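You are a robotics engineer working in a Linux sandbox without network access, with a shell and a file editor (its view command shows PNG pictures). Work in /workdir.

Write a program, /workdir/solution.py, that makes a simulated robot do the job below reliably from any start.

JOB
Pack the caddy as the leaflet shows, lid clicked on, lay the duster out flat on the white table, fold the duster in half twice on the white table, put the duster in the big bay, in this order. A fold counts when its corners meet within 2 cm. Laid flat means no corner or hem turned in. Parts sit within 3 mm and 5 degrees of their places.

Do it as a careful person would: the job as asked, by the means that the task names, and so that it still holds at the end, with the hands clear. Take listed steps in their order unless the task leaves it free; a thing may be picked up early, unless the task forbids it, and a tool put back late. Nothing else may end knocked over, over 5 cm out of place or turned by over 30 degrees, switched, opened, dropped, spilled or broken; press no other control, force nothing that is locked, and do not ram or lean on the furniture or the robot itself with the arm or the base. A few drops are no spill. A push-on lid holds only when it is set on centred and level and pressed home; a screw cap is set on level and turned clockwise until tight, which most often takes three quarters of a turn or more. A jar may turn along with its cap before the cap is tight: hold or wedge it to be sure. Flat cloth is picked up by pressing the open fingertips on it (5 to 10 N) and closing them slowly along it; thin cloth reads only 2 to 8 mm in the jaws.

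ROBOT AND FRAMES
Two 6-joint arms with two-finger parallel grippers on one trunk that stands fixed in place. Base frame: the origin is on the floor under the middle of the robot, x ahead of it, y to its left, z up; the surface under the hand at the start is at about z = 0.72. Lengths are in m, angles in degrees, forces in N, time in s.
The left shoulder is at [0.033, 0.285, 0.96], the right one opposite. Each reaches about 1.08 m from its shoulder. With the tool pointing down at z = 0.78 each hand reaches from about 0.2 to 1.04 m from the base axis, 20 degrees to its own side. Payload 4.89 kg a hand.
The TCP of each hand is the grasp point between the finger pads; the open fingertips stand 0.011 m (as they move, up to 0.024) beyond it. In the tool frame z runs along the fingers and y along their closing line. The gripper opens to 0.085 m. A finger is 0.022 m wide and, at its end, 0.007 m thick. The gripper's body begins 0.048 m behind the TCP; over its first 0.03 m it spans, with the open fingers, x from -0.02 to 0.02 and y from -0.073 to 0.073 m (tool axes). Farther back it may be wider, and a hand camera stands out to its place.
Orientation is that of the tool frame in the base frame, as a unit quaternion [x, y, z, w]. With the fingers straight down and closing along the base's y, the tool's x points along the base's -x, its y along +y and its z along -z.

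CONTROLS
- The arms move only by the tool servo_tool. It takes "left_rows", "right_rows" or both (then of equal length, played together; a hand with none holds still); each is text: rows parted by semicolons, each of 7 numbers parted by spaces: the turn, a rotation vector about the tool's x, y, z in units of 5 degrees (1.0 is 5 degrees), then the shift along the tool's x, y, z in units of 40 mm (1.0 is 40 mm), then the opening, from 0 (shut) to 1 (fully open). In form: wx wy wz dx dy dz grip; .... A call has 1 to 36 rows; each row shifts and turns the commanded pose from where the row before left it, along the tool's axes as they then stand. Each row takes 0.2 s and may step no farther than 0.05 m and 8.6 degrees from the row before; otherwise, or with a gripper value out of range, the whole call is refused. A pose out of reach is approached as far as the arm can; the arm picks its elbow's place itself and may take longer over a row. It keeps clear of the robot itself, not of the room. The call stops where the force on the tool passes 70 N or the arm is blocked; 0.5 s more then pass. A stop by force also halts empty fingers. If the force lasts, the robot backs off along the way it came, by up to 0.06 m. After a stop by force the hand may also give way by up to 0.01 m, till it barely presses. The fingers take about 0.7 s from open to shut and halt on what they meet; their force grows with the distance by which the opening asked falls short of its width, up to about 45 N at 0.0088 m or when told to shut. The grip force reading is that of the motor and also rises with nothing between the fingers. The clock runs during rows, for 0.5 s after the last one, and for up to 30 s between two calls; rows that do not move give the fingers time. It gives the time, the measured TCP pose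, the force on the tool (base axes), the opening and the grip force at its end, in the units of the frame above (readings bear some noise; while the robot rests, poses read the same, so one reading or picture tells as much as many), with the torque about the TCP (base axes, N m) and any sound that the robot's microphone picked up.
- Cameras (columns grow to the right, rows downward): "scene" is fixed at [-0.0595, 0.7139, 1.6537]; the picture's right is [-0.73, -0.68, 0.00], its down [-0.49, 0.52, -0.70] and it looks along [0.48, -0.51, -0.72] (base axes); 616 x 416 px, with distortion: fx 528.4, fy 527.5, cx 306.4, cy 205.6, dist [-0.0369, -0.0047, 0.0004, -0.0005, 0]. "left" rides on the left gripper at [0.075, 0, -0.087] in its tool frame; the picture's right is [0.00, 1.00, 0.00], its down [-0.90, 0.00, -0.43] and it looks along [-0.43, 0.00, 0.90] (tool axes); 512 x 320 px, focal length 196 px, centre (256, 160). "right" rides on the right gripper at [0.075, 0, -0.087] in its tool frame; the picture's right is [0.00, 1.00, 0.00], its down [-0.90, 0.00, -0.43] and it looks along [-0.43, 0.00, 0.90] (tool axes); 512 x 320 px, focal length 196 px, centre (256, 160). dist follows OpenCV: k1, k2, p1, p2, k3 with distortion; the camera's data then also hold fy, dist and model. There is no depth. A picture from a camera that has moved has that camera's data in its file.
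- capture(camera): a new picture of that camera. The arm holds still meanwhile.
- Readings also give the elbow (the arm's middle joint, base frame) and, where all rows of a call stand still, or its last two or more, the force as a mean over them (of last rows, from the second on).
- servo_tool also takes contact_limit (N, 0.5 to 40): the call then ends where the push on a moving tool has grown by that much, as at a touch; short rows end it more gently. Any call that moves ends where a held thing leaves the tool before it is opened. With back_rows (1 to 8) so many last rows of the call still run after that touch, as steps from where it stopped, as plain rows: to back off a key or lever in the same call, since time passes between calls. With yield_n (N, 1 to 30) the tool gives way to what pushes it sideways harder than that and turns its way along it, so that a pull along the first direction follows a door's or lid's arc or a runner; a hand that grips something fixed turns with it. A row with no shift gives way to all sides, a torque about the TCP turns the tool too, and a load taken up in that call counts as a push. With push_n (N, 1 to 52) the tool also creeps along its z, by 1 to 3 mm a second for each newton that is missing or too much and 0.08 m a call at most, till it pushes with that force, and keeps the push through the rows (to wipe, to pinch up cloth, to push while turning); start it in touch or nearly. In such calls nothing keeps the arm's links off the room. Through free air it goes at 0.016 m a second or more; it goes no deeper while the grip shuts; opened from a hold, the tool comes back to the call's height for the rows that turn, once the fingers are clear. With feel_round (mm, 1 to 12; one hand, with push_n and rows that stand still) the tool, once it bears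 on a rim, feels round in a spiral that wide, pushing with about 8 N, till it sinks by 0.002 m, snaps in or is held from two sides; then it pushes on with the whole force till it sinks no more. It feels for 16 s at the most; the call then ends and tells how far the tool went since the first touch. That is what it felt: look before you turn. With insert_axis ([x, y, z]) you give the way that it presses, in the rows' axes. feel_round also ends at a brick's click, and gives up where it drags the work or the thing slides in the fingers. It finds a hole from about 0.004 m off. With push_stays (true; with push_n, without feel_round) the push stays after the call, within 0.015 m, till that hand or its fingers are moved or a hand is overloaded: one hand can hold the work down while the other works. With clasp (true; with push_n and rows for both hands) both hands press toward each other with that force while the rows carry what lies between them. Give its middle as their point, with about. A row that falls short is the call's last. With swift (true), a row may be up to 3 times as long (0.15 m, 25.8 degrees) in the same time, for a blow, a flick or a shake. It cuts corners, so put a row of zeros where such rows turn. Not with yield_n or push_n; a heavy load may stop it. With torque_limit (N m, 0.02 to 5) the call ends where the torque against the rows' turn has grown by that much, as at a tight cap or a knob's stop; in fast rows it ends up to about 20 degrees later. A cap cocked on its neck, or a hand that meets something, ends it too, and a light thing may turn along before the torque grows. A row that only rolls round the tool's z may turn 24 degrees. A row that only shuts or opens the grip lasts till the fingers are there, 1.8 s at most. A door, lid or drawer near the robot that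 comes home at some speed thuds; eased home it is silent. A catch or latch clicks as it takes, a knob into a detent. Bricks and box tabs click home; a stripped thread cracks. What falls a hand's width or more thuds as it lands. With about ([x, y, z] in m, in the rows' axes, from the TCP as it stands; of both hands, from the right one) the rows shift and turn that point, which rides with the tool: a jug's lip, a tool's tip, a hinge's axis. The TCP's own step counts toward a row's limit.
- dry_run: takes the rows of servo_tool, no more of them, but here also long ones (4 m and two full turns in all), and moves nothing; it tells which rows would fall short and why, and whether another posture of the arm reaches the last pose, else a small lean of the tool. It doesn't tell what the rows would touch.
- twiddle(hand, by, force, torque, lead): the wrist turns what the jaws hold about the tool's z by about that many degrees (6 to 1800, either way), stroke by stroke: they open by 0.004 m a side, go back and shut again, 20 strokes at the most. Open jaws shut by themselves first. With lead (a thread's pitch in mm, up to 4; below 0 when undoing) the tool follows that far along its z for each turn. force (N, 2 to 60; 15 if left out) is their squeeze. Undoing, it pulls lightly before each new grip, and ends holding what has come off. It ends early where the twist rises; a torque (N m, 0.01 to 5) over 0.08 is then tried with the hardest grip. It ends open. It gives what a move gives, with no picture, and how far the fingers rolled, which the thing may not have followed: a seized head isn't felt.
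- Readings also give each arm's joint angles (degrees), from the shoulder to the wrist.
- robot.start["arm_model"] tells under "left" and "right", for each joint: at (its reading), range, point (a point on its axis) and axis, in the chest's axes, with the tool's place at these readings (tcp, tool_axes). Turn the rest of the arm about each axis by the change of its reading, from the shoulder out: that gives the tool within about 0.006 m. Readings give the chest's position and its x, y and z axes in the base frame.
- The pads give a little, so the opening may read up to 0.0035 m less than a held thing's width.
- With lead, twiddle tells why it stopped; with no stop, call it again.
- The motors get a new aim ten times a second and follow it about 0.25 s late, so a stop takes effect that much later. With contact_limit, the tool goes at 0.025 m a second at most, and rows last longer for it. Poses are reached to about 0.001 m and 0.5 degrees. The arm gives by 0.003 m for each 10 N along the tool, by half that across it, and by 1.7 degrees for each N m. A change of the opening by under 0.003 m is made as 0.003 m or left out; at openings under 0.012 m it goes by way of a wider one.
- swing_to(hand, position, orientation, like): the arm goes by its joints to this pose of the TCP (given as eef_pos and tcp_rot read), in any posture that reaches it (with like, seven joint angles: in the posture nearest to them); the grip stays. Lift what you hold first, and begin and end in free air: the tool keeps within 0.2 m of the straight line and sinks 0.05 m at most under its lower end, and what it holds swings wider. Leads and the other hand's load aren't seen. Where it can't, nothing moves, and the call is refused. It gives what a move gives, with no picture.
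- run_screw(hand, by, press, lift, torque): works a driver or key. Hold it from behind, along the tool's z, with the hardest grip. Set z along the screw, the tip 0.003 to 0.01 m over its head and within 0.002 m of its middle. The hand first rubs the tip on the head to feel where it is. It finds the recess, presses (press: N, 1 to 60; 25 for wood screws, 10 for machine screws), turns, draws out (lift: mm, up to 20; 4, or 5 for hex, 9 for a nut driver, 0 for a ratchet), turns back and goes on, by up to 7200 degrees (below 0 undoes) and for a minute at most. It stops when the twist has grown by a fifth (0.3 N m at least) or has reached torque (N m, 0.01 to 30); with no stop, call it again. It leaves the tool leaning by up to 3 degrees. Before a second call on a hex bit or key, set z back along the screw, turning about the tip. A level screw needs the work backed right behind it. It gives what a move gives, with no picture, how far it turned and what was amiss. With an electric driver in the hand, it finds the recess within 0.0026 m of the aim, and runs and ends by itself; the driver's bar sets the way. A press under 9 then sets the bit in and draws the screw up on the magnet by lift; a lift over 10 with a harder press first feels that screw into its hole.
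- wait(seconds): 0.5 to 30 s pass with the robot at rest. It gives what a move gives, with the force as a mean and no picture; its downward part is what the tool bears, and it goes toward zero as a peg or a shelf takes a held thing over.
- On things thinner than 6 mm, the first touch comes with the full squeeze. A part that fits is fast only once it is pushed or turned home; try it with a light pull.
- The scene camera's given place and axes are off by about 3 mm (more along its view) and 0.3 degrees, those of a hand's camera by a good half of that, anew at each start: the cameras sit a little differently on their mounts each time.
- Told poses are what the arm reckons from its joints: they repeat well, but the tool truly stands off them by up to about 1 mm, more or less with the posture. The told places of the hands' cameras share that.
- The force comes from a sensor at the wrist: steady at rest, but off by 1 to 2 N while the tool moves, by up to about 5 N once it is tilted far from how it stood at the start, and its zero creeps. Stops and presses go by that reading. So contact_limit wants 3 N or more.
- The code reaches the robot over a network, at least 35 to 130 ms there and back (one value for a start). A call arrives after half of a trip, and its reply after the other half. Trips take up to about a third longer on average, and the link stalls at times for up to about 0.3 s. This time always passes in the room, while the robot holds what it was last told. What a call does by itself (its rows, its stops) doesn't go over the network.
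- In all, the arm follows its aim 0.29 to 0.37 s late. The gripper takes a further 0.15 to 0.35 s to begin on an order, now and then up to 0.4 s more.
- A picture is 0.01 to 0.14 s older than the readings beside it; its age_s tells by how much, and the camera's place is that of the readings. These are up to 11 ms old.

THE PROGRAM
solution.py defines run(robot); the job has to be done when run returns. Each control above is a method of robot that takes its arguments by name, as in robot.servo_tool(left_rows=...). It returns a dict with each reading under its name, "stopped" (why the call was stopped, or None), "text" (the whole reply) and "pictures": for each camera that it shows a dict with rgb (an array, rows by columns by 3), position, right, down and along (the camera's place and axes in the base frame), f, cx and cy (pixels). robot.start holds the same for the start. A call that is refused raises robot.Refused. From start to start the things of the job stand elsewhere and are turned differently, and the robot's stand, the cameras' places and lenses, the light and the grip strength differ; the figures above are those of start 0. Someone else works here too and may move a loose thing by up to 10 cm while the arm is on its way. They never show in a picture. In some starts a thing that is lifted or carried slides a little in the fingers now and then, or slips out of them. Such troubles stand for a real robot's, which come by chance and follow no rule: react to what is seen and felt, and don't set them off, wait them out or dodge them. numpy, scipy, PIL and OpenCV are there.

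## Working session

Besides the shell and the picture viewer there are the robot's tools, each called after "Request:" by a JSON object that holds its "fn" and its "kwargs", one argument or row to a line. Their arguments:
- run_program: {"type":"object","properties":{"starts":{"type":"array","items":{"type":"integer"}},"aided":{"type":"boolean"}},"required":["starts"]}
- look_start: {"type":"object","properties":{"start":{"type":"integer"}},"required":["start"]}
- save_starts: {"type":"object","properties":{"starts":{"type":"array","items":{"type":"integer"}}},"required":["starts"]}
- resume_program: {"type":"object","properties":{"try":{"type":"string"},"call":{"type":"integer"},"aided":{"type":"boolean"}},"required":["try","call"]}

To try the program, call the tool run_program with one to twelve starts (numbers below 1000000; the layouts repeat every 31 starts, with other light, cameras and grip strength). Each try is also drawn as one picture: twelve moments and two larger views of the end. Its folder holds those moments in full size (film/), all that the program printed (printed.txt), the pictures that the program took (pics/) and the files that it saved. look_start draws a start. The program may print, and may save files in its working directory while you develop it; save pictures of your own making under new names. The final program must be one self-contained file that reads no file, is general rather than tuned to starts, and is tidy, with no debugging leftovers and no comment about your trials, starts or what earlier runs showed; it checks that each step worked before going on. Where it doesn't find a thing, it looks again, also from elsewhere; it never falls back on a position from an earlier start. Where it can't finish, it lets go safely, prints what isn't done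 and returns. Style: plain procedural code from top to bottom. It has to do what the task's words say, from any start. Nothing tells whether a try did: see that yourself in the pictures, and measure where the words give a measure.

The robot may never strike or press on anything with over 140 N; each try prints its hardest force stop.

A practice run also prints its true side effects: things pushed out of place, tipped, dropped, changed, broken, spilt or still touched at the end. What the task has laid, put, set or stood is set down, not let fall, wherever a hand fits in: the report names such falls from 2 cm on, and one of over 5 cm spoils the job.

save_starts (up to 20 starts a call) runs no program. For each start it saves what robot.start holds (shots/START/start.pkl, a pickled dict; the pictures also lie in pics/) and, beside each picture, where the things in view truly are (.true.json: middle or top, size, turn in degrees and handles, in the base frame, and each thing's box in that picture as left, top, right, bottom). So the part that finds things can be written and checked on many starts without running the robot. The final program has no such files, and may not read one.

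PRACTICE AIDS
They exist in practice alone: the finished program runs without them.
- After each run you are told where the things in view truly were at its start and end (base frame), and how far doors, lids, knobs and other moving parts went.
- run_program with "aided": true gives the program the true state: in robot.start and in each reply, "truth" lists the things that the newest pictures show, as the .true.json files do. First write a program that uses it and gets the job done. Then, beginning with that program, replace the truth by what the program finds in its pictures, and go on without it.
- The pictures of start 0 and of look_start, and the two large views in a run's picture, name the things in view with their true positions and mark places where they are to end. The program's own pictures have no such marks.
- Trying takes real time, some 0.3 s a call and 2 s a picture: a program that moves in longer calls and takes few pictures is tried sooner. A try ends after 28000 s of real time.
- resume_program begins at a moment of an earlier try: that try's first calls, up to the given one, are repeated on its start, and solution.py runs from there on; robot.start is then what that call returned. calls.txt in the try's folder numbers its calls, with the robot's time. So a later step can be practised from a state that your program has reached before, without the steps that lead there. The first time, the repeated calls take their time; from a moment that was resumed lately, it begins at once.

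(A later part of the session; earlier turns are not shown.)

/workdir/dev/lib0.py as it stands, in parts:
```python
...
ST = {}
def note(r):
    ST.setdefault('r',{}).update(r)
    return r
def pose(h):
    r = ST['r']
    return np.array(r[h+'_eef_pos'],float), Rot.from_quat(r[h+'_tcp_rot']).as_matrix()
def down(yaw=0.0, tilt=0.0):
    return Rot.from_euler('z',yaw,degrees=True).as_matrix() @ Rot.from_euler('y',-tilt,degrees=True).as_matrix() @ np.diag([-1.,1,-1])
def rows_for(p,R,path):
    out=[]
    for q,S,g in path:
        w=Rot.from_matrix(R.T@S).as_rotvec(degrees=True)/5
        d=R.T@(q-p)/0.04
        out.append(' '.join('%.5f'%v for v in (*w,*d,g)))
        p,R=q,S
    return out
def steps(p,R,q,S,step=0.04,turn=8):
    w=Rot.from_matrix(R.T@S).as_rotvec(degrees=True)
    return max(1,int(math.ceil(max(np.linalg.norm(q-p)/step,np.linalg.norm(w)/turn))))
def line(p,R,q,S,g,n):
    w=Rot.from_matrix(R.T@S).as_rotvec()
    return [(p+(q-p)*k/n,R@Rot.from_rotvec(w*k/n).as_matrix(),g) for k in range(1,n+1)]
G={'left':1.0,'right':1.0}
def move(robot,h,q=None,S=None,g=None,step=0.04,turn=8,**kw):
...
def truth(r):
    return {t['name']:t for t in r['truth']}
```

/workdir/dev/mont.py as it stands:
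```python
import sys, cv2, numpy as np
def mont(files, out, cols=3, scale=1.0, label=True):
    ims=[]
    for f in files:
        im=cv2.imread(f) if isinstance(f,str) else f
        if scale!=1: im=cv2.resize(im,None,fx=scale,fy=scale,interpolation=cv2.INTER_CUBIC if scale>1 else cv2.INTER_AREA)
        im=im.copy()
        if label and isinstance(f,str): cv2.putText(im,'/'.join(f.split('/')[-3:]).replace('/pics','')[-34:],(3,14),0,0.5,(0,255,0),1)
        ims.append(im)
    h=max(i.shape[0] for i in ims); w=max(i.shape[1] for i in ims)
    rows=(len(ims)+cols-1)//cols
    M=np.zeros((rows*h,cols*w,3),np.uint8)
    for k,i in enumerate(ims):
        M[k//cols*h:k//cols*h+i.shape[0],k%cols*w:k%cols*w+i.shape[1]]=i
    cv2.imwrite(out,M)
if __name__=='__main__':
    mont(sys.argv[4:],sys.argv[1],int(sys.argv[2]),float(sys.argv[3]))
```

View /workdir/view/a.png

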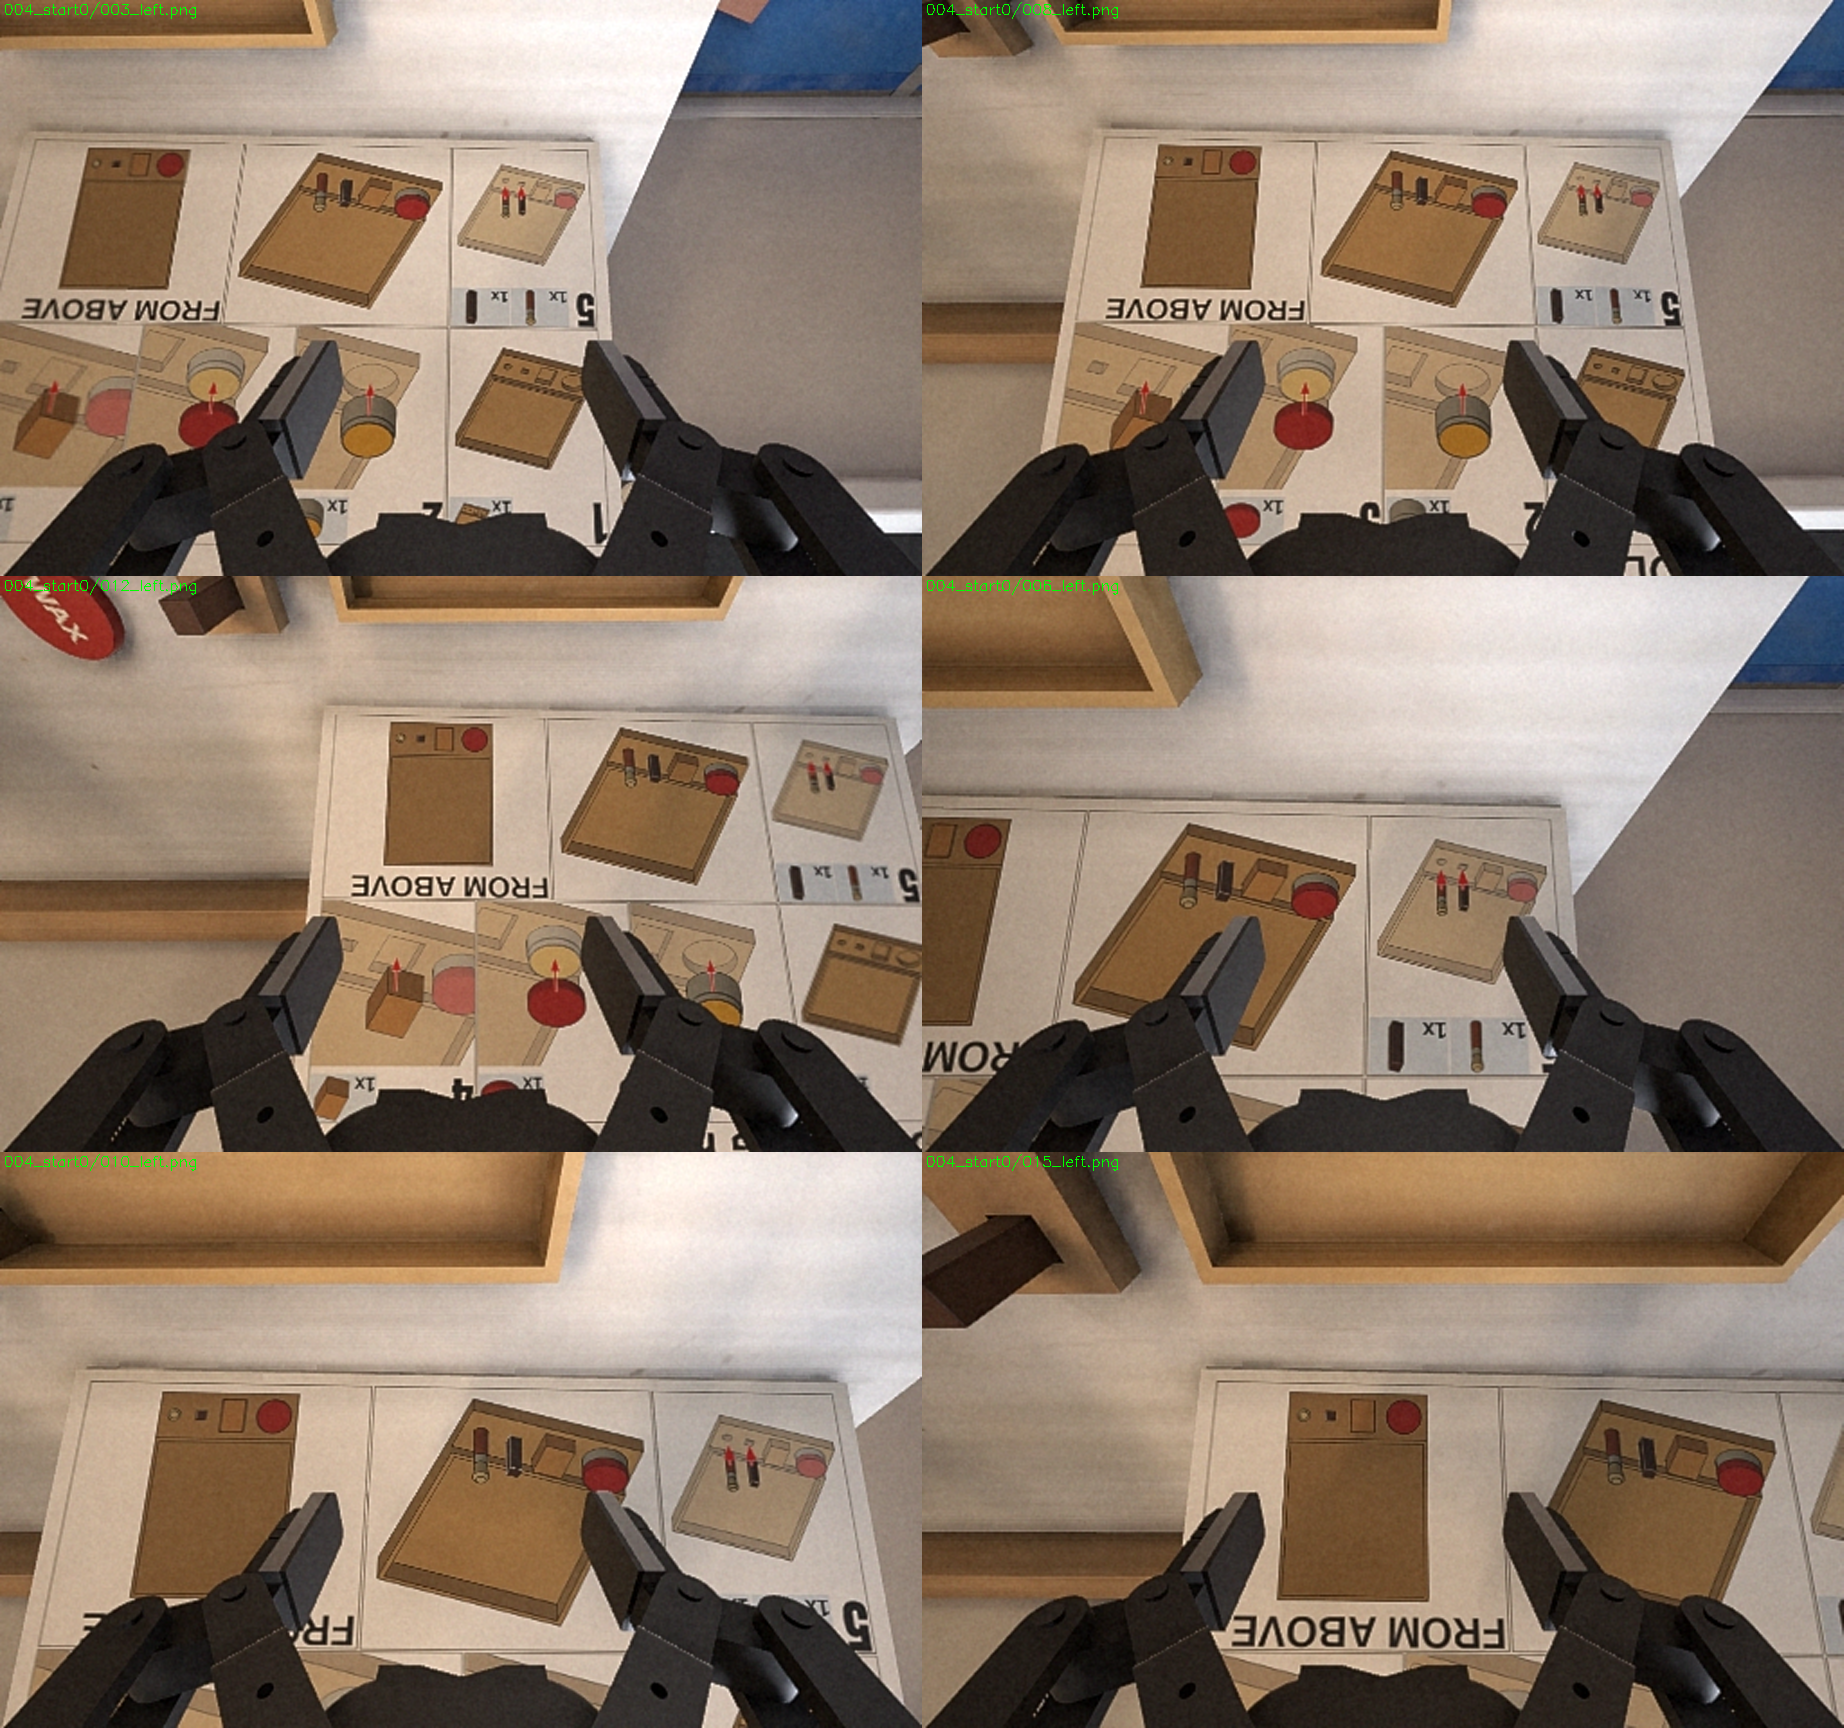

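```bash
cd /workdir; python3 dev/mont.py view/a.png 3 1.2 runs/004_start0/pics/{018,020,025,030,034,039}_left.png runs/004_start0/pics/044_right.png runs/004_start0/pics/045_scene.png
```

```text
(no output)
```

View /workdir/view/a.png

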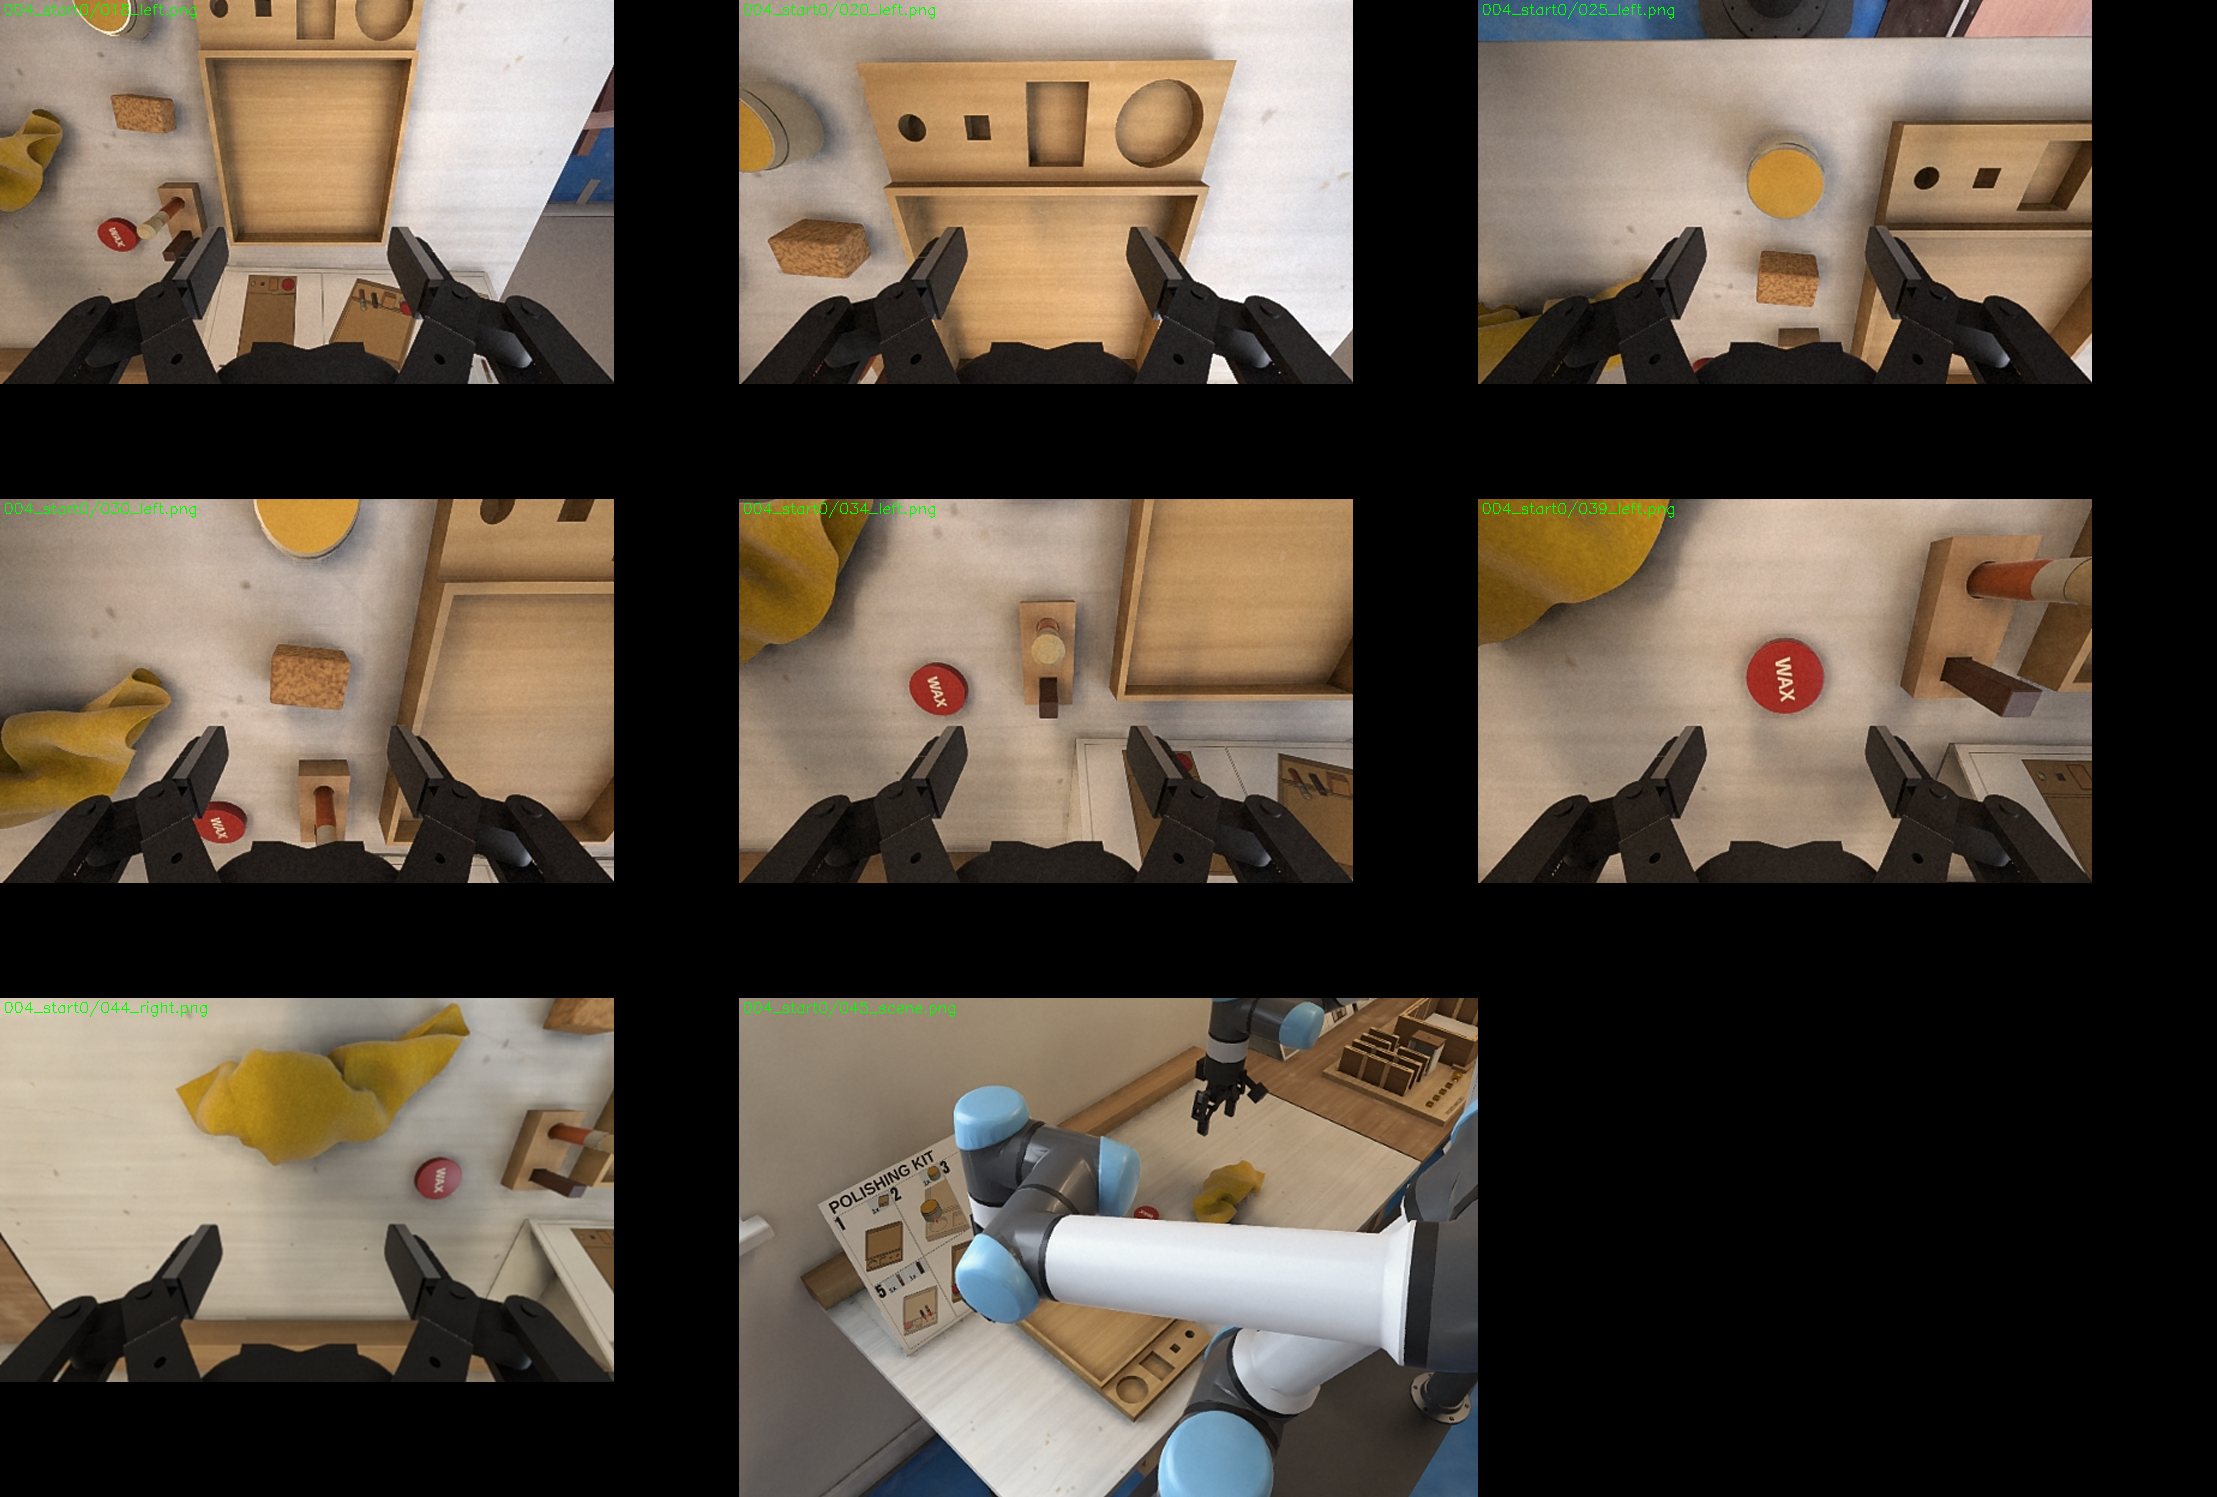

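```bash
cd /workdir; cat > dev/geo.py <<'E'
import numpy as np, cv2, json
def load(f):
    p=json.load(open(f.replace('.png','.json')))
    p={k:(np.array(v,float) if isinstance(v,list) else v) for k,v in p.items()}
    p['rgb']=cv2.imread(f)[:,:,::-1].copy()
    return p
def project(p,X):
    d=np.asarray(X,float)-p['position']
    z=d@p['along']; x=d@p['right']/z; y=d@p['down']/z
    if 'dist' in p:
        k1,k2,p1,p2,k3=p['dist']; r=x*x+y*y; s=1+k1*r+k2*r*r+k3*r**3
        x,y=x*s+2*p1*x*y+p2*(r+2*x*x),y*s+p1*(r+2*y*y)+2*p2*x*y
    return np.stack([p['f']*x+p['cx']-0.5,p.get('fy',p['f'])*y+p['cy']-0.5],-1)
def ortho(p,c,z,half,res):
    n=int(2*half/res); a=(np.arange(n)+0.5)*res-half
    X=np.stack(np.broadcast_arrays(c[0]-a[:,None],c[1]-a[None,:],z),-1)
    uv=project(p,X).astype(np.float32)
    return cv2.remap(p['rgb'],uv[...,0],uv[...,1],cv2.INTER_CUBIC)
def grid(im,c,half,res,step=0.01):
    im=np.ascontiguousarray(im[:,:,::-1]); o=im.copy()
    for k in range(-int(half/step),int(half/step)+1):
        v=int(round((half-k*step)/res-0.5))
        cv2.line(o,(0,v),(im.shape[1],v),(255,0,0),1); cv2.line(o,(v,0),(v,im.shape[0]),(255,0,0),1)
    im=cv2.addWeighted(im,0.7,o,0.3,0)
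    for k in range(-int(half/step),int(half/step)+1,2):
        v=int(round((half-k*step)/res-0.5))
        cv2.putText(im,'%d'%round((c[0]+k*step)*1000),(0,v),0,0.35,(0,0,0),1); cv2.putText(im,'%d'%round((c[1]+k*step)*1000),(v,10),0,0.35,(0,0,0),1)
    return im
E
cd dev; python3 -c "
from geo import *
p=load('../runs/004_start0/pics/020_left.png'); q=load('../runs/004_start0/pics/025_left.png');print({k:v for k,v in p.items() if k!='rgb'})
c=(0.30,0.21)
a=grid(ortho(p,c,0.738,0.12,0.0002),c,0.12,0.0002)[250:850]
b=grid(ortho(q,c,0.738,0.12,0.0002),c,0.12,0.0002)[250:850]
cv2.imwrite('../view/a.png',np.vstack([a,b]))
"
```

```text
{'position': array([0.2665, 0.2108, 0.8837]), 'right': array([ 0.0036,  1.    , -0.0033]), 'down': array([ 0.9028, -0.0019,  0.43  ]), 'along': array([ 0.43  , -0.0044, -0.9028]), 'f': 195.7, 'cx': 256.0, 'cy': 160.0, 'age_s': 0.099}
```

View /workdir/view/a.png

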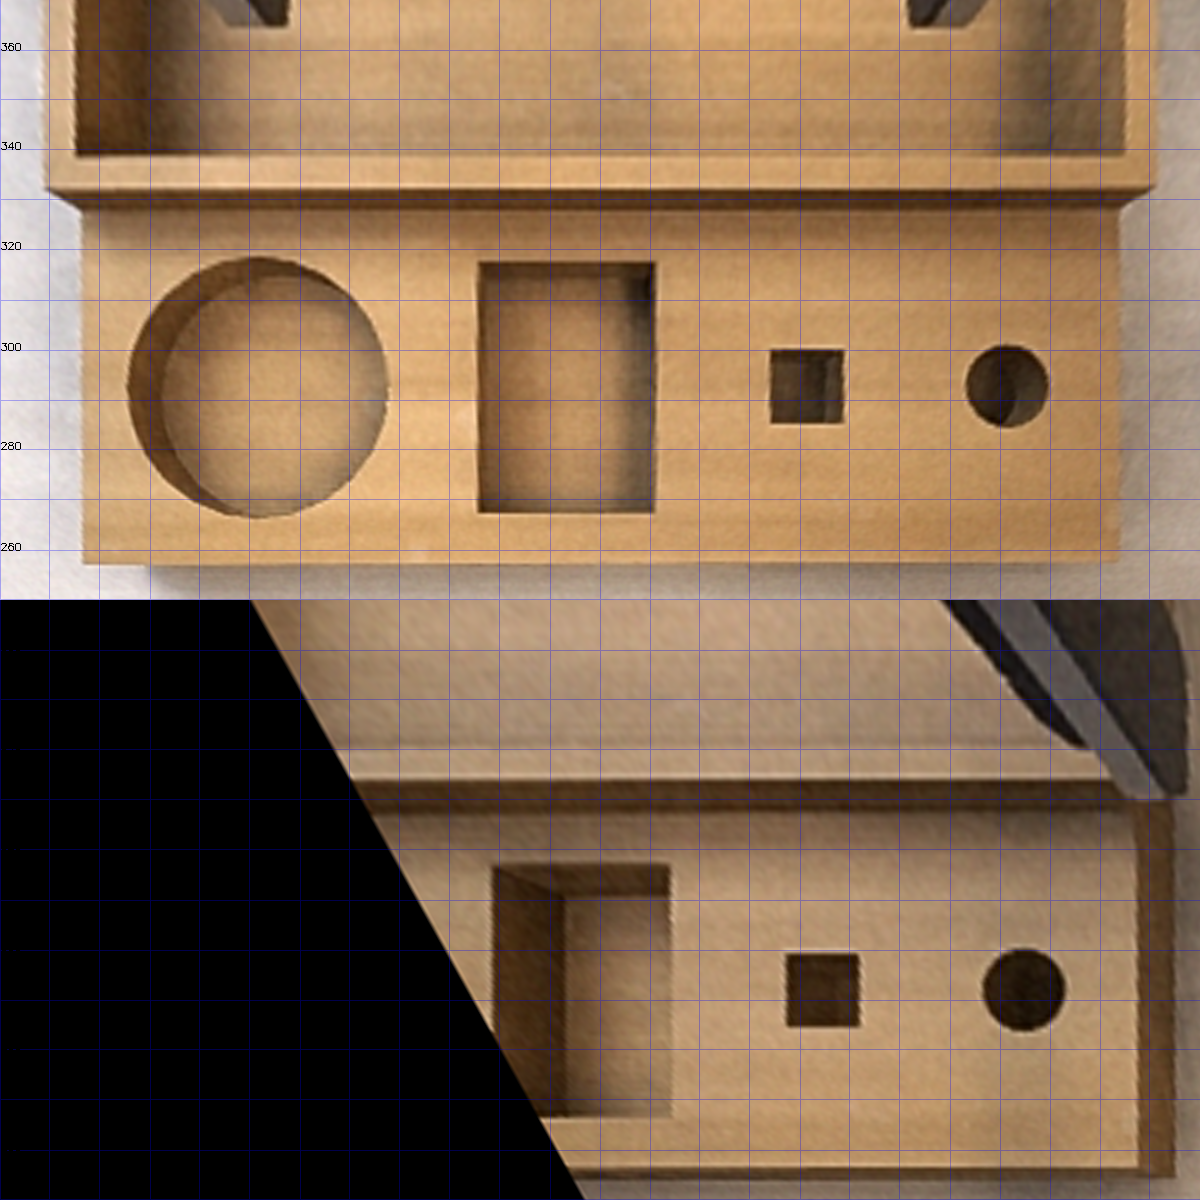

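```bash
cd /workdir; cat >> dev/lib0.py <<'E'
def move2(robot,L=None,Rr=None,step=0.04,turn=8,**kw):
    tg={'left':L,'right':Rr}; n=1; a={}
    for h,t in tg.items():
        if t is None: continue
        p,R=pose(h); q=p if t[0] is None else np.array(t[0],float); S=R if t[1] is None else t[1]
        if len(t)>2: G[h]=t[2]
        a[h]=(p,R,q,S); n=max(n,steps(p,R,q,S,step,turn))
    rows={h:rows_for(p,R,line(p,R,q,S,G[h],n)) for h,(p,R,q,S) in a.items()}
    for i in range(0,n,36):
        r=note(robot.servo_tool(**{h+'_rows':';'.join(v[i:i+36]) for h,v in rows.items()},**kw))
        if r['stopped']: print('STOP',r['stopped']); break
    return r
def grip(robot,h,g,n=1,extra=1,**kw):
    g0=G[h]; G[h]=g
    rows=['0 0 0 0 0 0 %.4f'%(g0+(g-g0)*k/n) for k in range(1,n+1)]+['0 0 0 0 0 0 %.4f'%g]*extra
    r=note(robot.servo_tool(**{h+'_rows':';'.join(rows)},**kw))
    if r['stopped']: print('STOP',r['stopped'])
    return r
def say(tag,h):
    r=ST['r']; print(tag,r['clock'],r[h+'_eef_pos'],'F',r[h+'_force'],'w',r[h+'_grip_width'],r[h+'_gripper_force'])
def shot(robot,c,tag=''):
    r=robot.capture(camera=c)
    if 'truth' in r:
        d=truth(r).get('duster')
        if d:
            ST['d']=d; print(tag,c,d['centre'],d['own_corners'],d['lies_open'],d['top_z'],{k:v for k,v in d.items() if k not in ('name','centre','own_corners','lies_open','top_z','box','corners')})
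    return r['pictures'][c]
E
cat dev/lib0.py - > solution.py <<'E'
def run(robot):
    note(robot.start)
    T=truth(robot.start); d=T['duster']; print(d)
    c=np.array(d['centre'])
    R=down(0)
    move(robot,'right',[c[0],c[1],0.85],R,g=0.7)
    shot(robot,'right')
    move(robot,'right',[c[0],c[1],0.76],R); say('a','right')
    r=move(robot,'right',[c[0],c[1],0.72],R,contact_limit=5); say('touch','right'); print(r['text'])
    r=grip(robot,'right',0,8,2,push_n=6); say('closed','right')
    shot(robot,'right')
    move2(robot,([0.5,0.15,1.0],down(-90,50)),([0.55,-0.2,1.15],R)); say('up','right')
    note(robot.wait(seconds=1)); say('up','right')
    shot(robot,'right'); shot(robot,'left'); shot(robot,'scene')
    move(robot,'right',None,down(90))
    shot(robot,'left')
    move(robot,'right',[0.55,-0.3,1.0],None)
    move(robot,'right',[0.55,-0.05,0.76],None,step=0.02)
    move(robot,'right',[0.55,0.0,0.745],None,step=0.02)
    shot(robot,'scene')
    grip(robot,'right',0.6)
    move(robot,'right',[0.55,-0.0,0.85],None)
    move(robot,'right',[0.65,-0.15,1.0],R)
    shot(robot,'right');shot(robot,'scene')
E
sed -i 's/(\[0.5,0.15,1.0\],down(-90,50))/([0.5,0.2,1.0],down(-90,50))/; s/move(robot,.right.,\[0.55,-0.3,1.0\],None)/move2(robot,([0.5,0.4,1.05],R),([0.55,-0.4,1.1],None))/; s/\[0.55,-0.05,0.76\]/[0.55,-0.1,0.76]/; s/\[0.55,0.0,0.745\]/[0.55,-0.05,0.745]/; s/\[0.55,-0.0,0.85\]/[0.55,-0.05,0.85]/' solution.py
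```

```text
(no output)
```

Request:
{"fn": "run_program", "kwargs": {
  "starts": [2],
  "aided": true
}}

```text
start 2: the program ran to its end; ended at 35 s after 22 calls; force stops 0; side effects: none; picture: runs/005_start2/film.png
truly, at the start (base frame, m): little wax tin middle [0.422, 0.07, 0.736], turned -107.0 degrees; cork block middle [0.63, 0.014, 0.735], turned -127.0 degrees; dark filler stick middle [0.692, 0.105, 0.755], turned -95.0 degrees; wax brush middle [0.642, 0.109, 0.767], turned -95.0 degrees; red wax lid middle [0.546, 0.09, 0.725], turned -95.0 degrees; duster middle [0.549, -0.238, 0.745], its own corners [[0.614, -0.241, 0.722], [0.565, -0.352, 0.721], [0.602, -0.243, 0.773], [0.505, -0.115, 0.721]], 21% lying open; white table top [0.667, -0.01, 0.72], turned -90.0 degrees; big bay top [0.594, 0.26, 0.725], turned -90.0 degrees; polishing caddy middle [0.558, 0.26, 0.734], turned -90.0 degrees; caddy leaflet middle [0.868, 0.345, 0.853], turned -87.0 degrees; brush holder middle [0.667, 0.107, 0.73], turned -95.0 degrees
truly, at the end (base frame, m): little wax tin middle [0.422, 0.07, 0.736], turned -107.0 degrees; cork block middle [0.63, 0.014, 0.735], turned -127.0 degrees; dark filler stick middle [0.692, 0.105, 0.755], turned -95.0 degrees; wax brush middle [0.642, 0.109, 0.767], turned -95.0 degrees; red wax lid middle [0.546, 0.09, 0.725], turned -95.0 degrees; duster middle [0.545, -0.07, 0.739], its own corners [[0.483, -0.095, 0.721], [0.648, -0.066, 0.721], [0.571, 0.001, 0.771], [0.521, -0.19, 0.724]], 18% lying open; white table top [0.667, -0.01, 0.72], turned -90.0 degrees; big bay top [0.594, 0.26, 0.725], turned -90.0 degrees; polishing caddy middle [0.558, 0.26, 0.734], turned -90.0 degrees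; brush holder middle [0.667, 0.107, 0.73], turned -95.0 degrees; caddy leaflet middle [0.868, 0.345, 0.853], turned -87.0 degrees
8, 0.7604] F [-0.2, 0.9, -0.6] w 0.0592 0.2
STOP stopped in row 2 (right hand): the force on the tool changed by as much as was asked; the commanded pose now lies on the row's line, as far along as the tool got
touch 5.0 [0.5496, -0.238, 0.7449] F [0.4, 0.9, 0.6] w 0.0595 0.1
clock: 5.0
left_eef_pos: [0.6231, 0.3209, 0.9787]
left_tcp_rot: [0.001, 1.0, 0.0, 0.0]
left_force: [-0.2, 0.5, 0.4]
left_torque: [-0.06, -0.02, 0.01]
left_grip_width: 0.0851
left_gripper_force: 0.0
left_joint angles: [-3.6, 12.9, 0.0, 100.1, 113.0, 90.0, -3.7]
left_elbow: [0.1551, 0.4191, 1.3741]
right_eef_pos: [0.5496, -0.238, 0.7449]
right_tcp_rot: [0.001, 1.0, -0.001, 0.0]
right_force: [0.4, 0.9, 0.6]
right_torque: [-0.16, 0.05, 0.02]
right_grip_width: 0.0595
right_gripper_force: 0.1
right_joint angles: [5.6, 29.9, 0.0, 120.6, 150.5, 90.1, 5.7]
right_elbow: [0.2702, -0.392, 1.3281]
right joints allow a turn about the tool's z of: [170.0, -180.0]
chest position: [0.0001, 0.0001, 0.96]
chest axes: [[1.0, 0.0, 0.0], [0.0, 1.0, 0.0], [0.0, 0.0, 1.0]]
stopped in row 2 (right hand): the force on the tool changed by as much as was asked; the commanded pose now lies on the row's line, as far along as the tool got
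closed 8.1 [0.5493, -0.2381, 0.7487] F [-0.9, 0.4, 7.2] w 0.004 43.0
 right [0.546, -0.239, 0.734] [[0.622, -0.243, 0.721], [0.532, -0.329, 0.722], [0.591, -0.256, 0.747], [0.514, -0.122, 0.721]] 0.19 0.787 {}
up 11.6 [0.5475, -0.201, 1.1474] F [0.5, 0.6, -1.5] w 0.004 42.9
up 13.2 [0.5476, -0.201, 1.1474] F [0.6, 0.6, -1.4] w 0.004 42.7
 right [0.548, -0.194, 1.103] [[0.609, -0.142, 0.998], [0.531, -0.234, 1.03], [0.587, -0.221, 1.147], [0.505, -0.172, 1.0]] 0.13 1.18 {}
 left [0.548, -0.194, 1.103] [[0.609, -0.141, 0.999], [0.531, -0.235, 1.03], [0.587, -0.221, 1.147], [0.505, -0.172, 1.0]] 0.13 1.18 {}
 scene [0.548, -0.194, 1.103] [[0.609, -0.14, 0.999], [0.531, -0.235, 1.03], [0.587, -0.221, 1.147], [0.505, -0.172, 1.0]] 0.13 1.18 {}
 left [0.541, -0.199, 1.102] [[0.492, -0.139, 0.994], [0.579, -0.215, 1.028], [0.567, -0.161, 1.148], [0.521, -0.24, 0.998]] 0.13 1.179 {}
 scene [0.545, -0.069, 0.734] [[0.483, -0.096, 0.721], [0.641, -0.076, 0.722], [0.57, -0.01, 0.75], [0.52, -0.189, 0.726]] 0.16 0.784 {}
 right [0.545, -0.07, 0.739] [[0.483, -0.095, 0.721], [0.648, -0.066, 0.721], [0.571, 0.001, 0.771], [0.521, -0.19, 0.724]] 0.18 0.782 {}
 scene [0.545, -0.07, 0.739] [[0.483, -0.095, 0.721], [0.648, -0.066, 0.721], [0.571, 0.001, 0.771], [0.521, -0.19, 0.724]] 0.18 0.782 {}
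```

```bash
cd /workdir; d=$(ls -d runs/* | tail -1); python3 dev/mont.py view/a.png 3 0.9 $(ls $d/pics/*.png | grep -v /000_)
```

```text
(no output)
```

View /workdir/view/a.png

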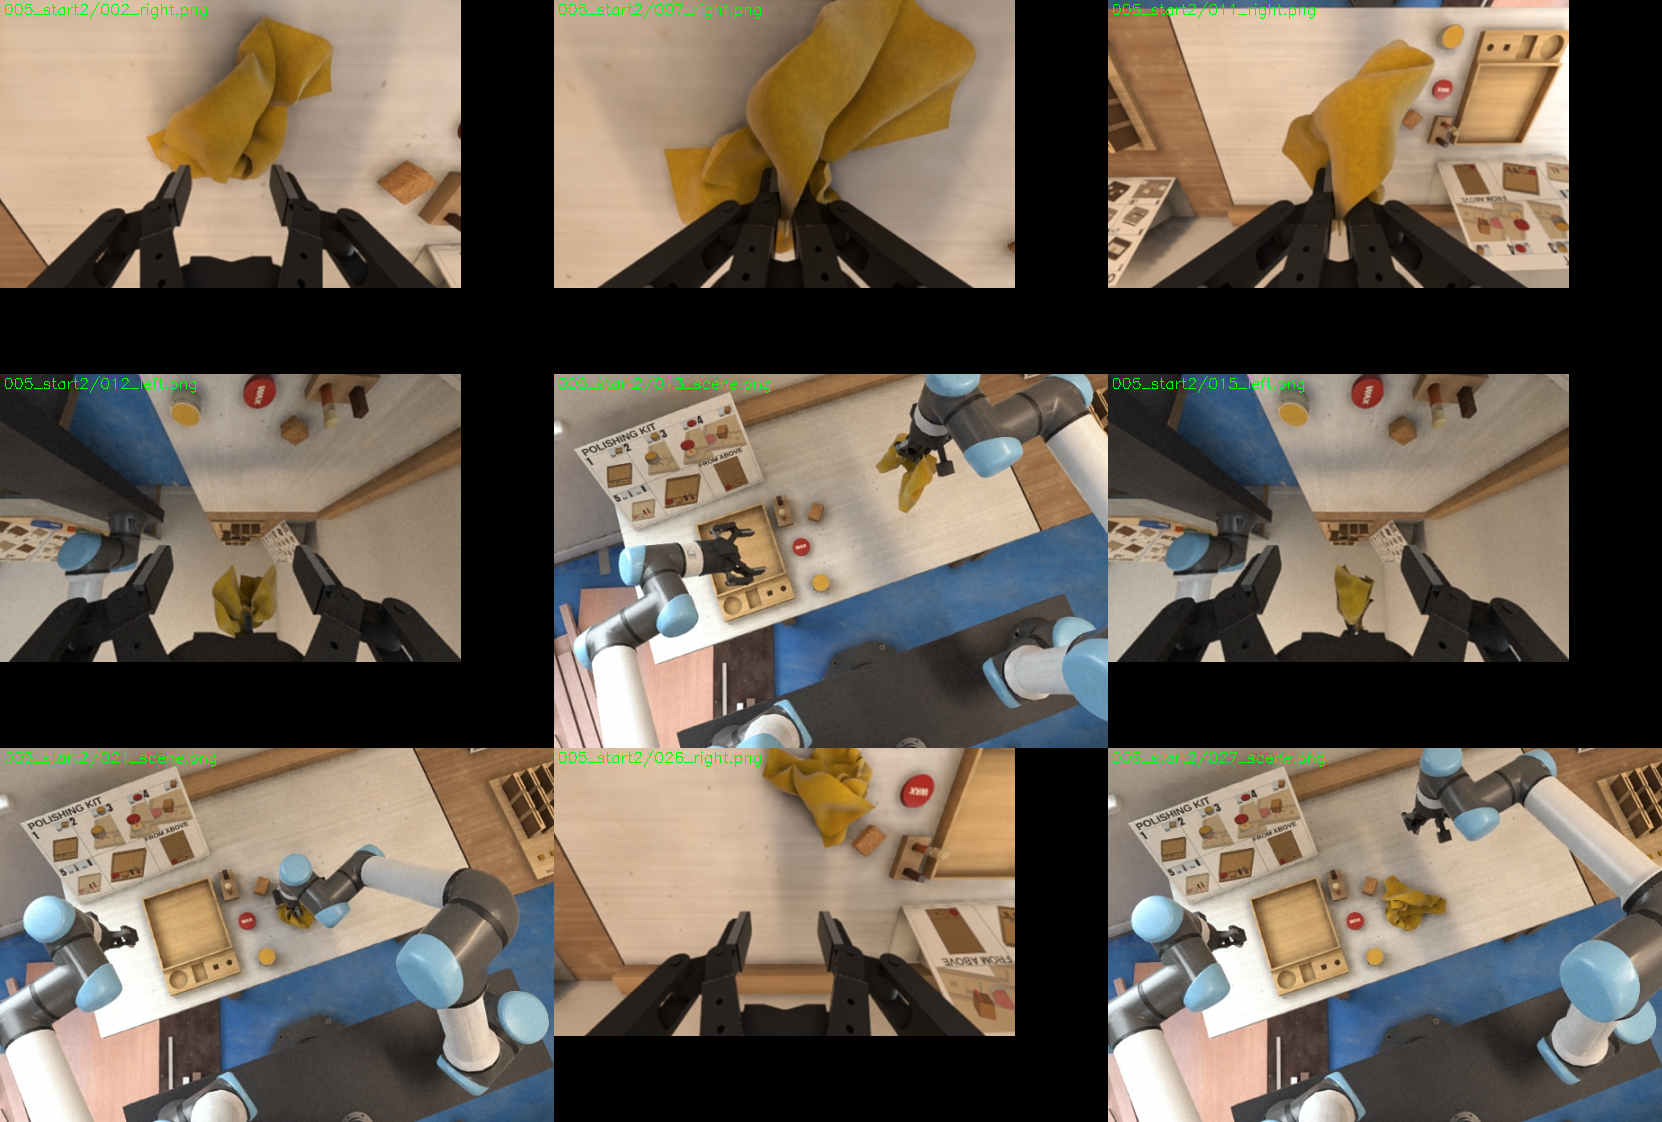

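```bash
cd /workdir; which gcc g++ cc clang tcc rustc go; pip list 2>/dev/null | head -30; cd dev; cat > heaps.py <<'E'
from geo import *
from mont import mont
ims=[]
for s in range(31):
    best=None
    for c in ['right','left','scene']:
        p=load(f'../shots/{s}/pics/000_{c}.png')
        T={t['name']:t for t in json.load(open(f'../shots/{s}/pics/000_{c}.true.json'))['things']}
        if 'duster' not in T: continue
        d=T['duster']; im=ortho(p,d['centre'],0.73,0.16,0.0013)
        hsv=cv2.cvtColor(im,cv2.COLOR_RGB2HSV); sc=((hsv[...,1]>150)&(hsv[...,0]>15)&(hsv[...,0]<30)).sum()*(1.5 if c!='scene' else -p['along'][2])
        if best is None or sc>best[0]: best=(sc,im,d)
    sc,im,d=best; im=im[:,:,::-1].copy()
    for k in d['own_corners']:
        cv2.circle(im,(int((0.16-(k[1]-d['centre'][1]))/0.0013),int((0.16-(k[0]-d['centre'][0]))/0.0013)),3,(0,0,255) if k[2]<0.727 else (255,0,0),1)
    cv2.putText(im,str(s),(2,14),0,0.5,(0,255,0),1)
    ims.append(im)
mont(ims,'../view/a.png',7)
E
python3 heaps.py
```

```text
which: no gcc in (/usr/local/sbin:/usr/local/bin:/usr/sbin:/usr/bin:/sbin:/bin)
which: no g++ in (/usr/local/sbin:/usr/local/bin:/usr/sbin:/usr/bin:/sbin:/bin)
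which: no cc in (/usr/local/sbin:/usr/local/bin:/usr/sbin:/usr/bin:/sbin:/bin)
which: no clang in (/usr/local/sbin:/usr/local/bin:/usr/sbin:/usr/bin:/sbin:/bin)
which: no tcc in (/usr/local/sbin:/usr/local/bin:/usr/sbin:/usr/bin:/sbin:/bin)
which: no rustc in (/usr/local/sbin:/usr/local/bin:/usr/sbin:/usr/bin:/sbin:/bin)
which: no go in (/usr/local/sbin:/usr/local/bin:/usr/sbin:/usr/bin:/sbin:/bin)
```

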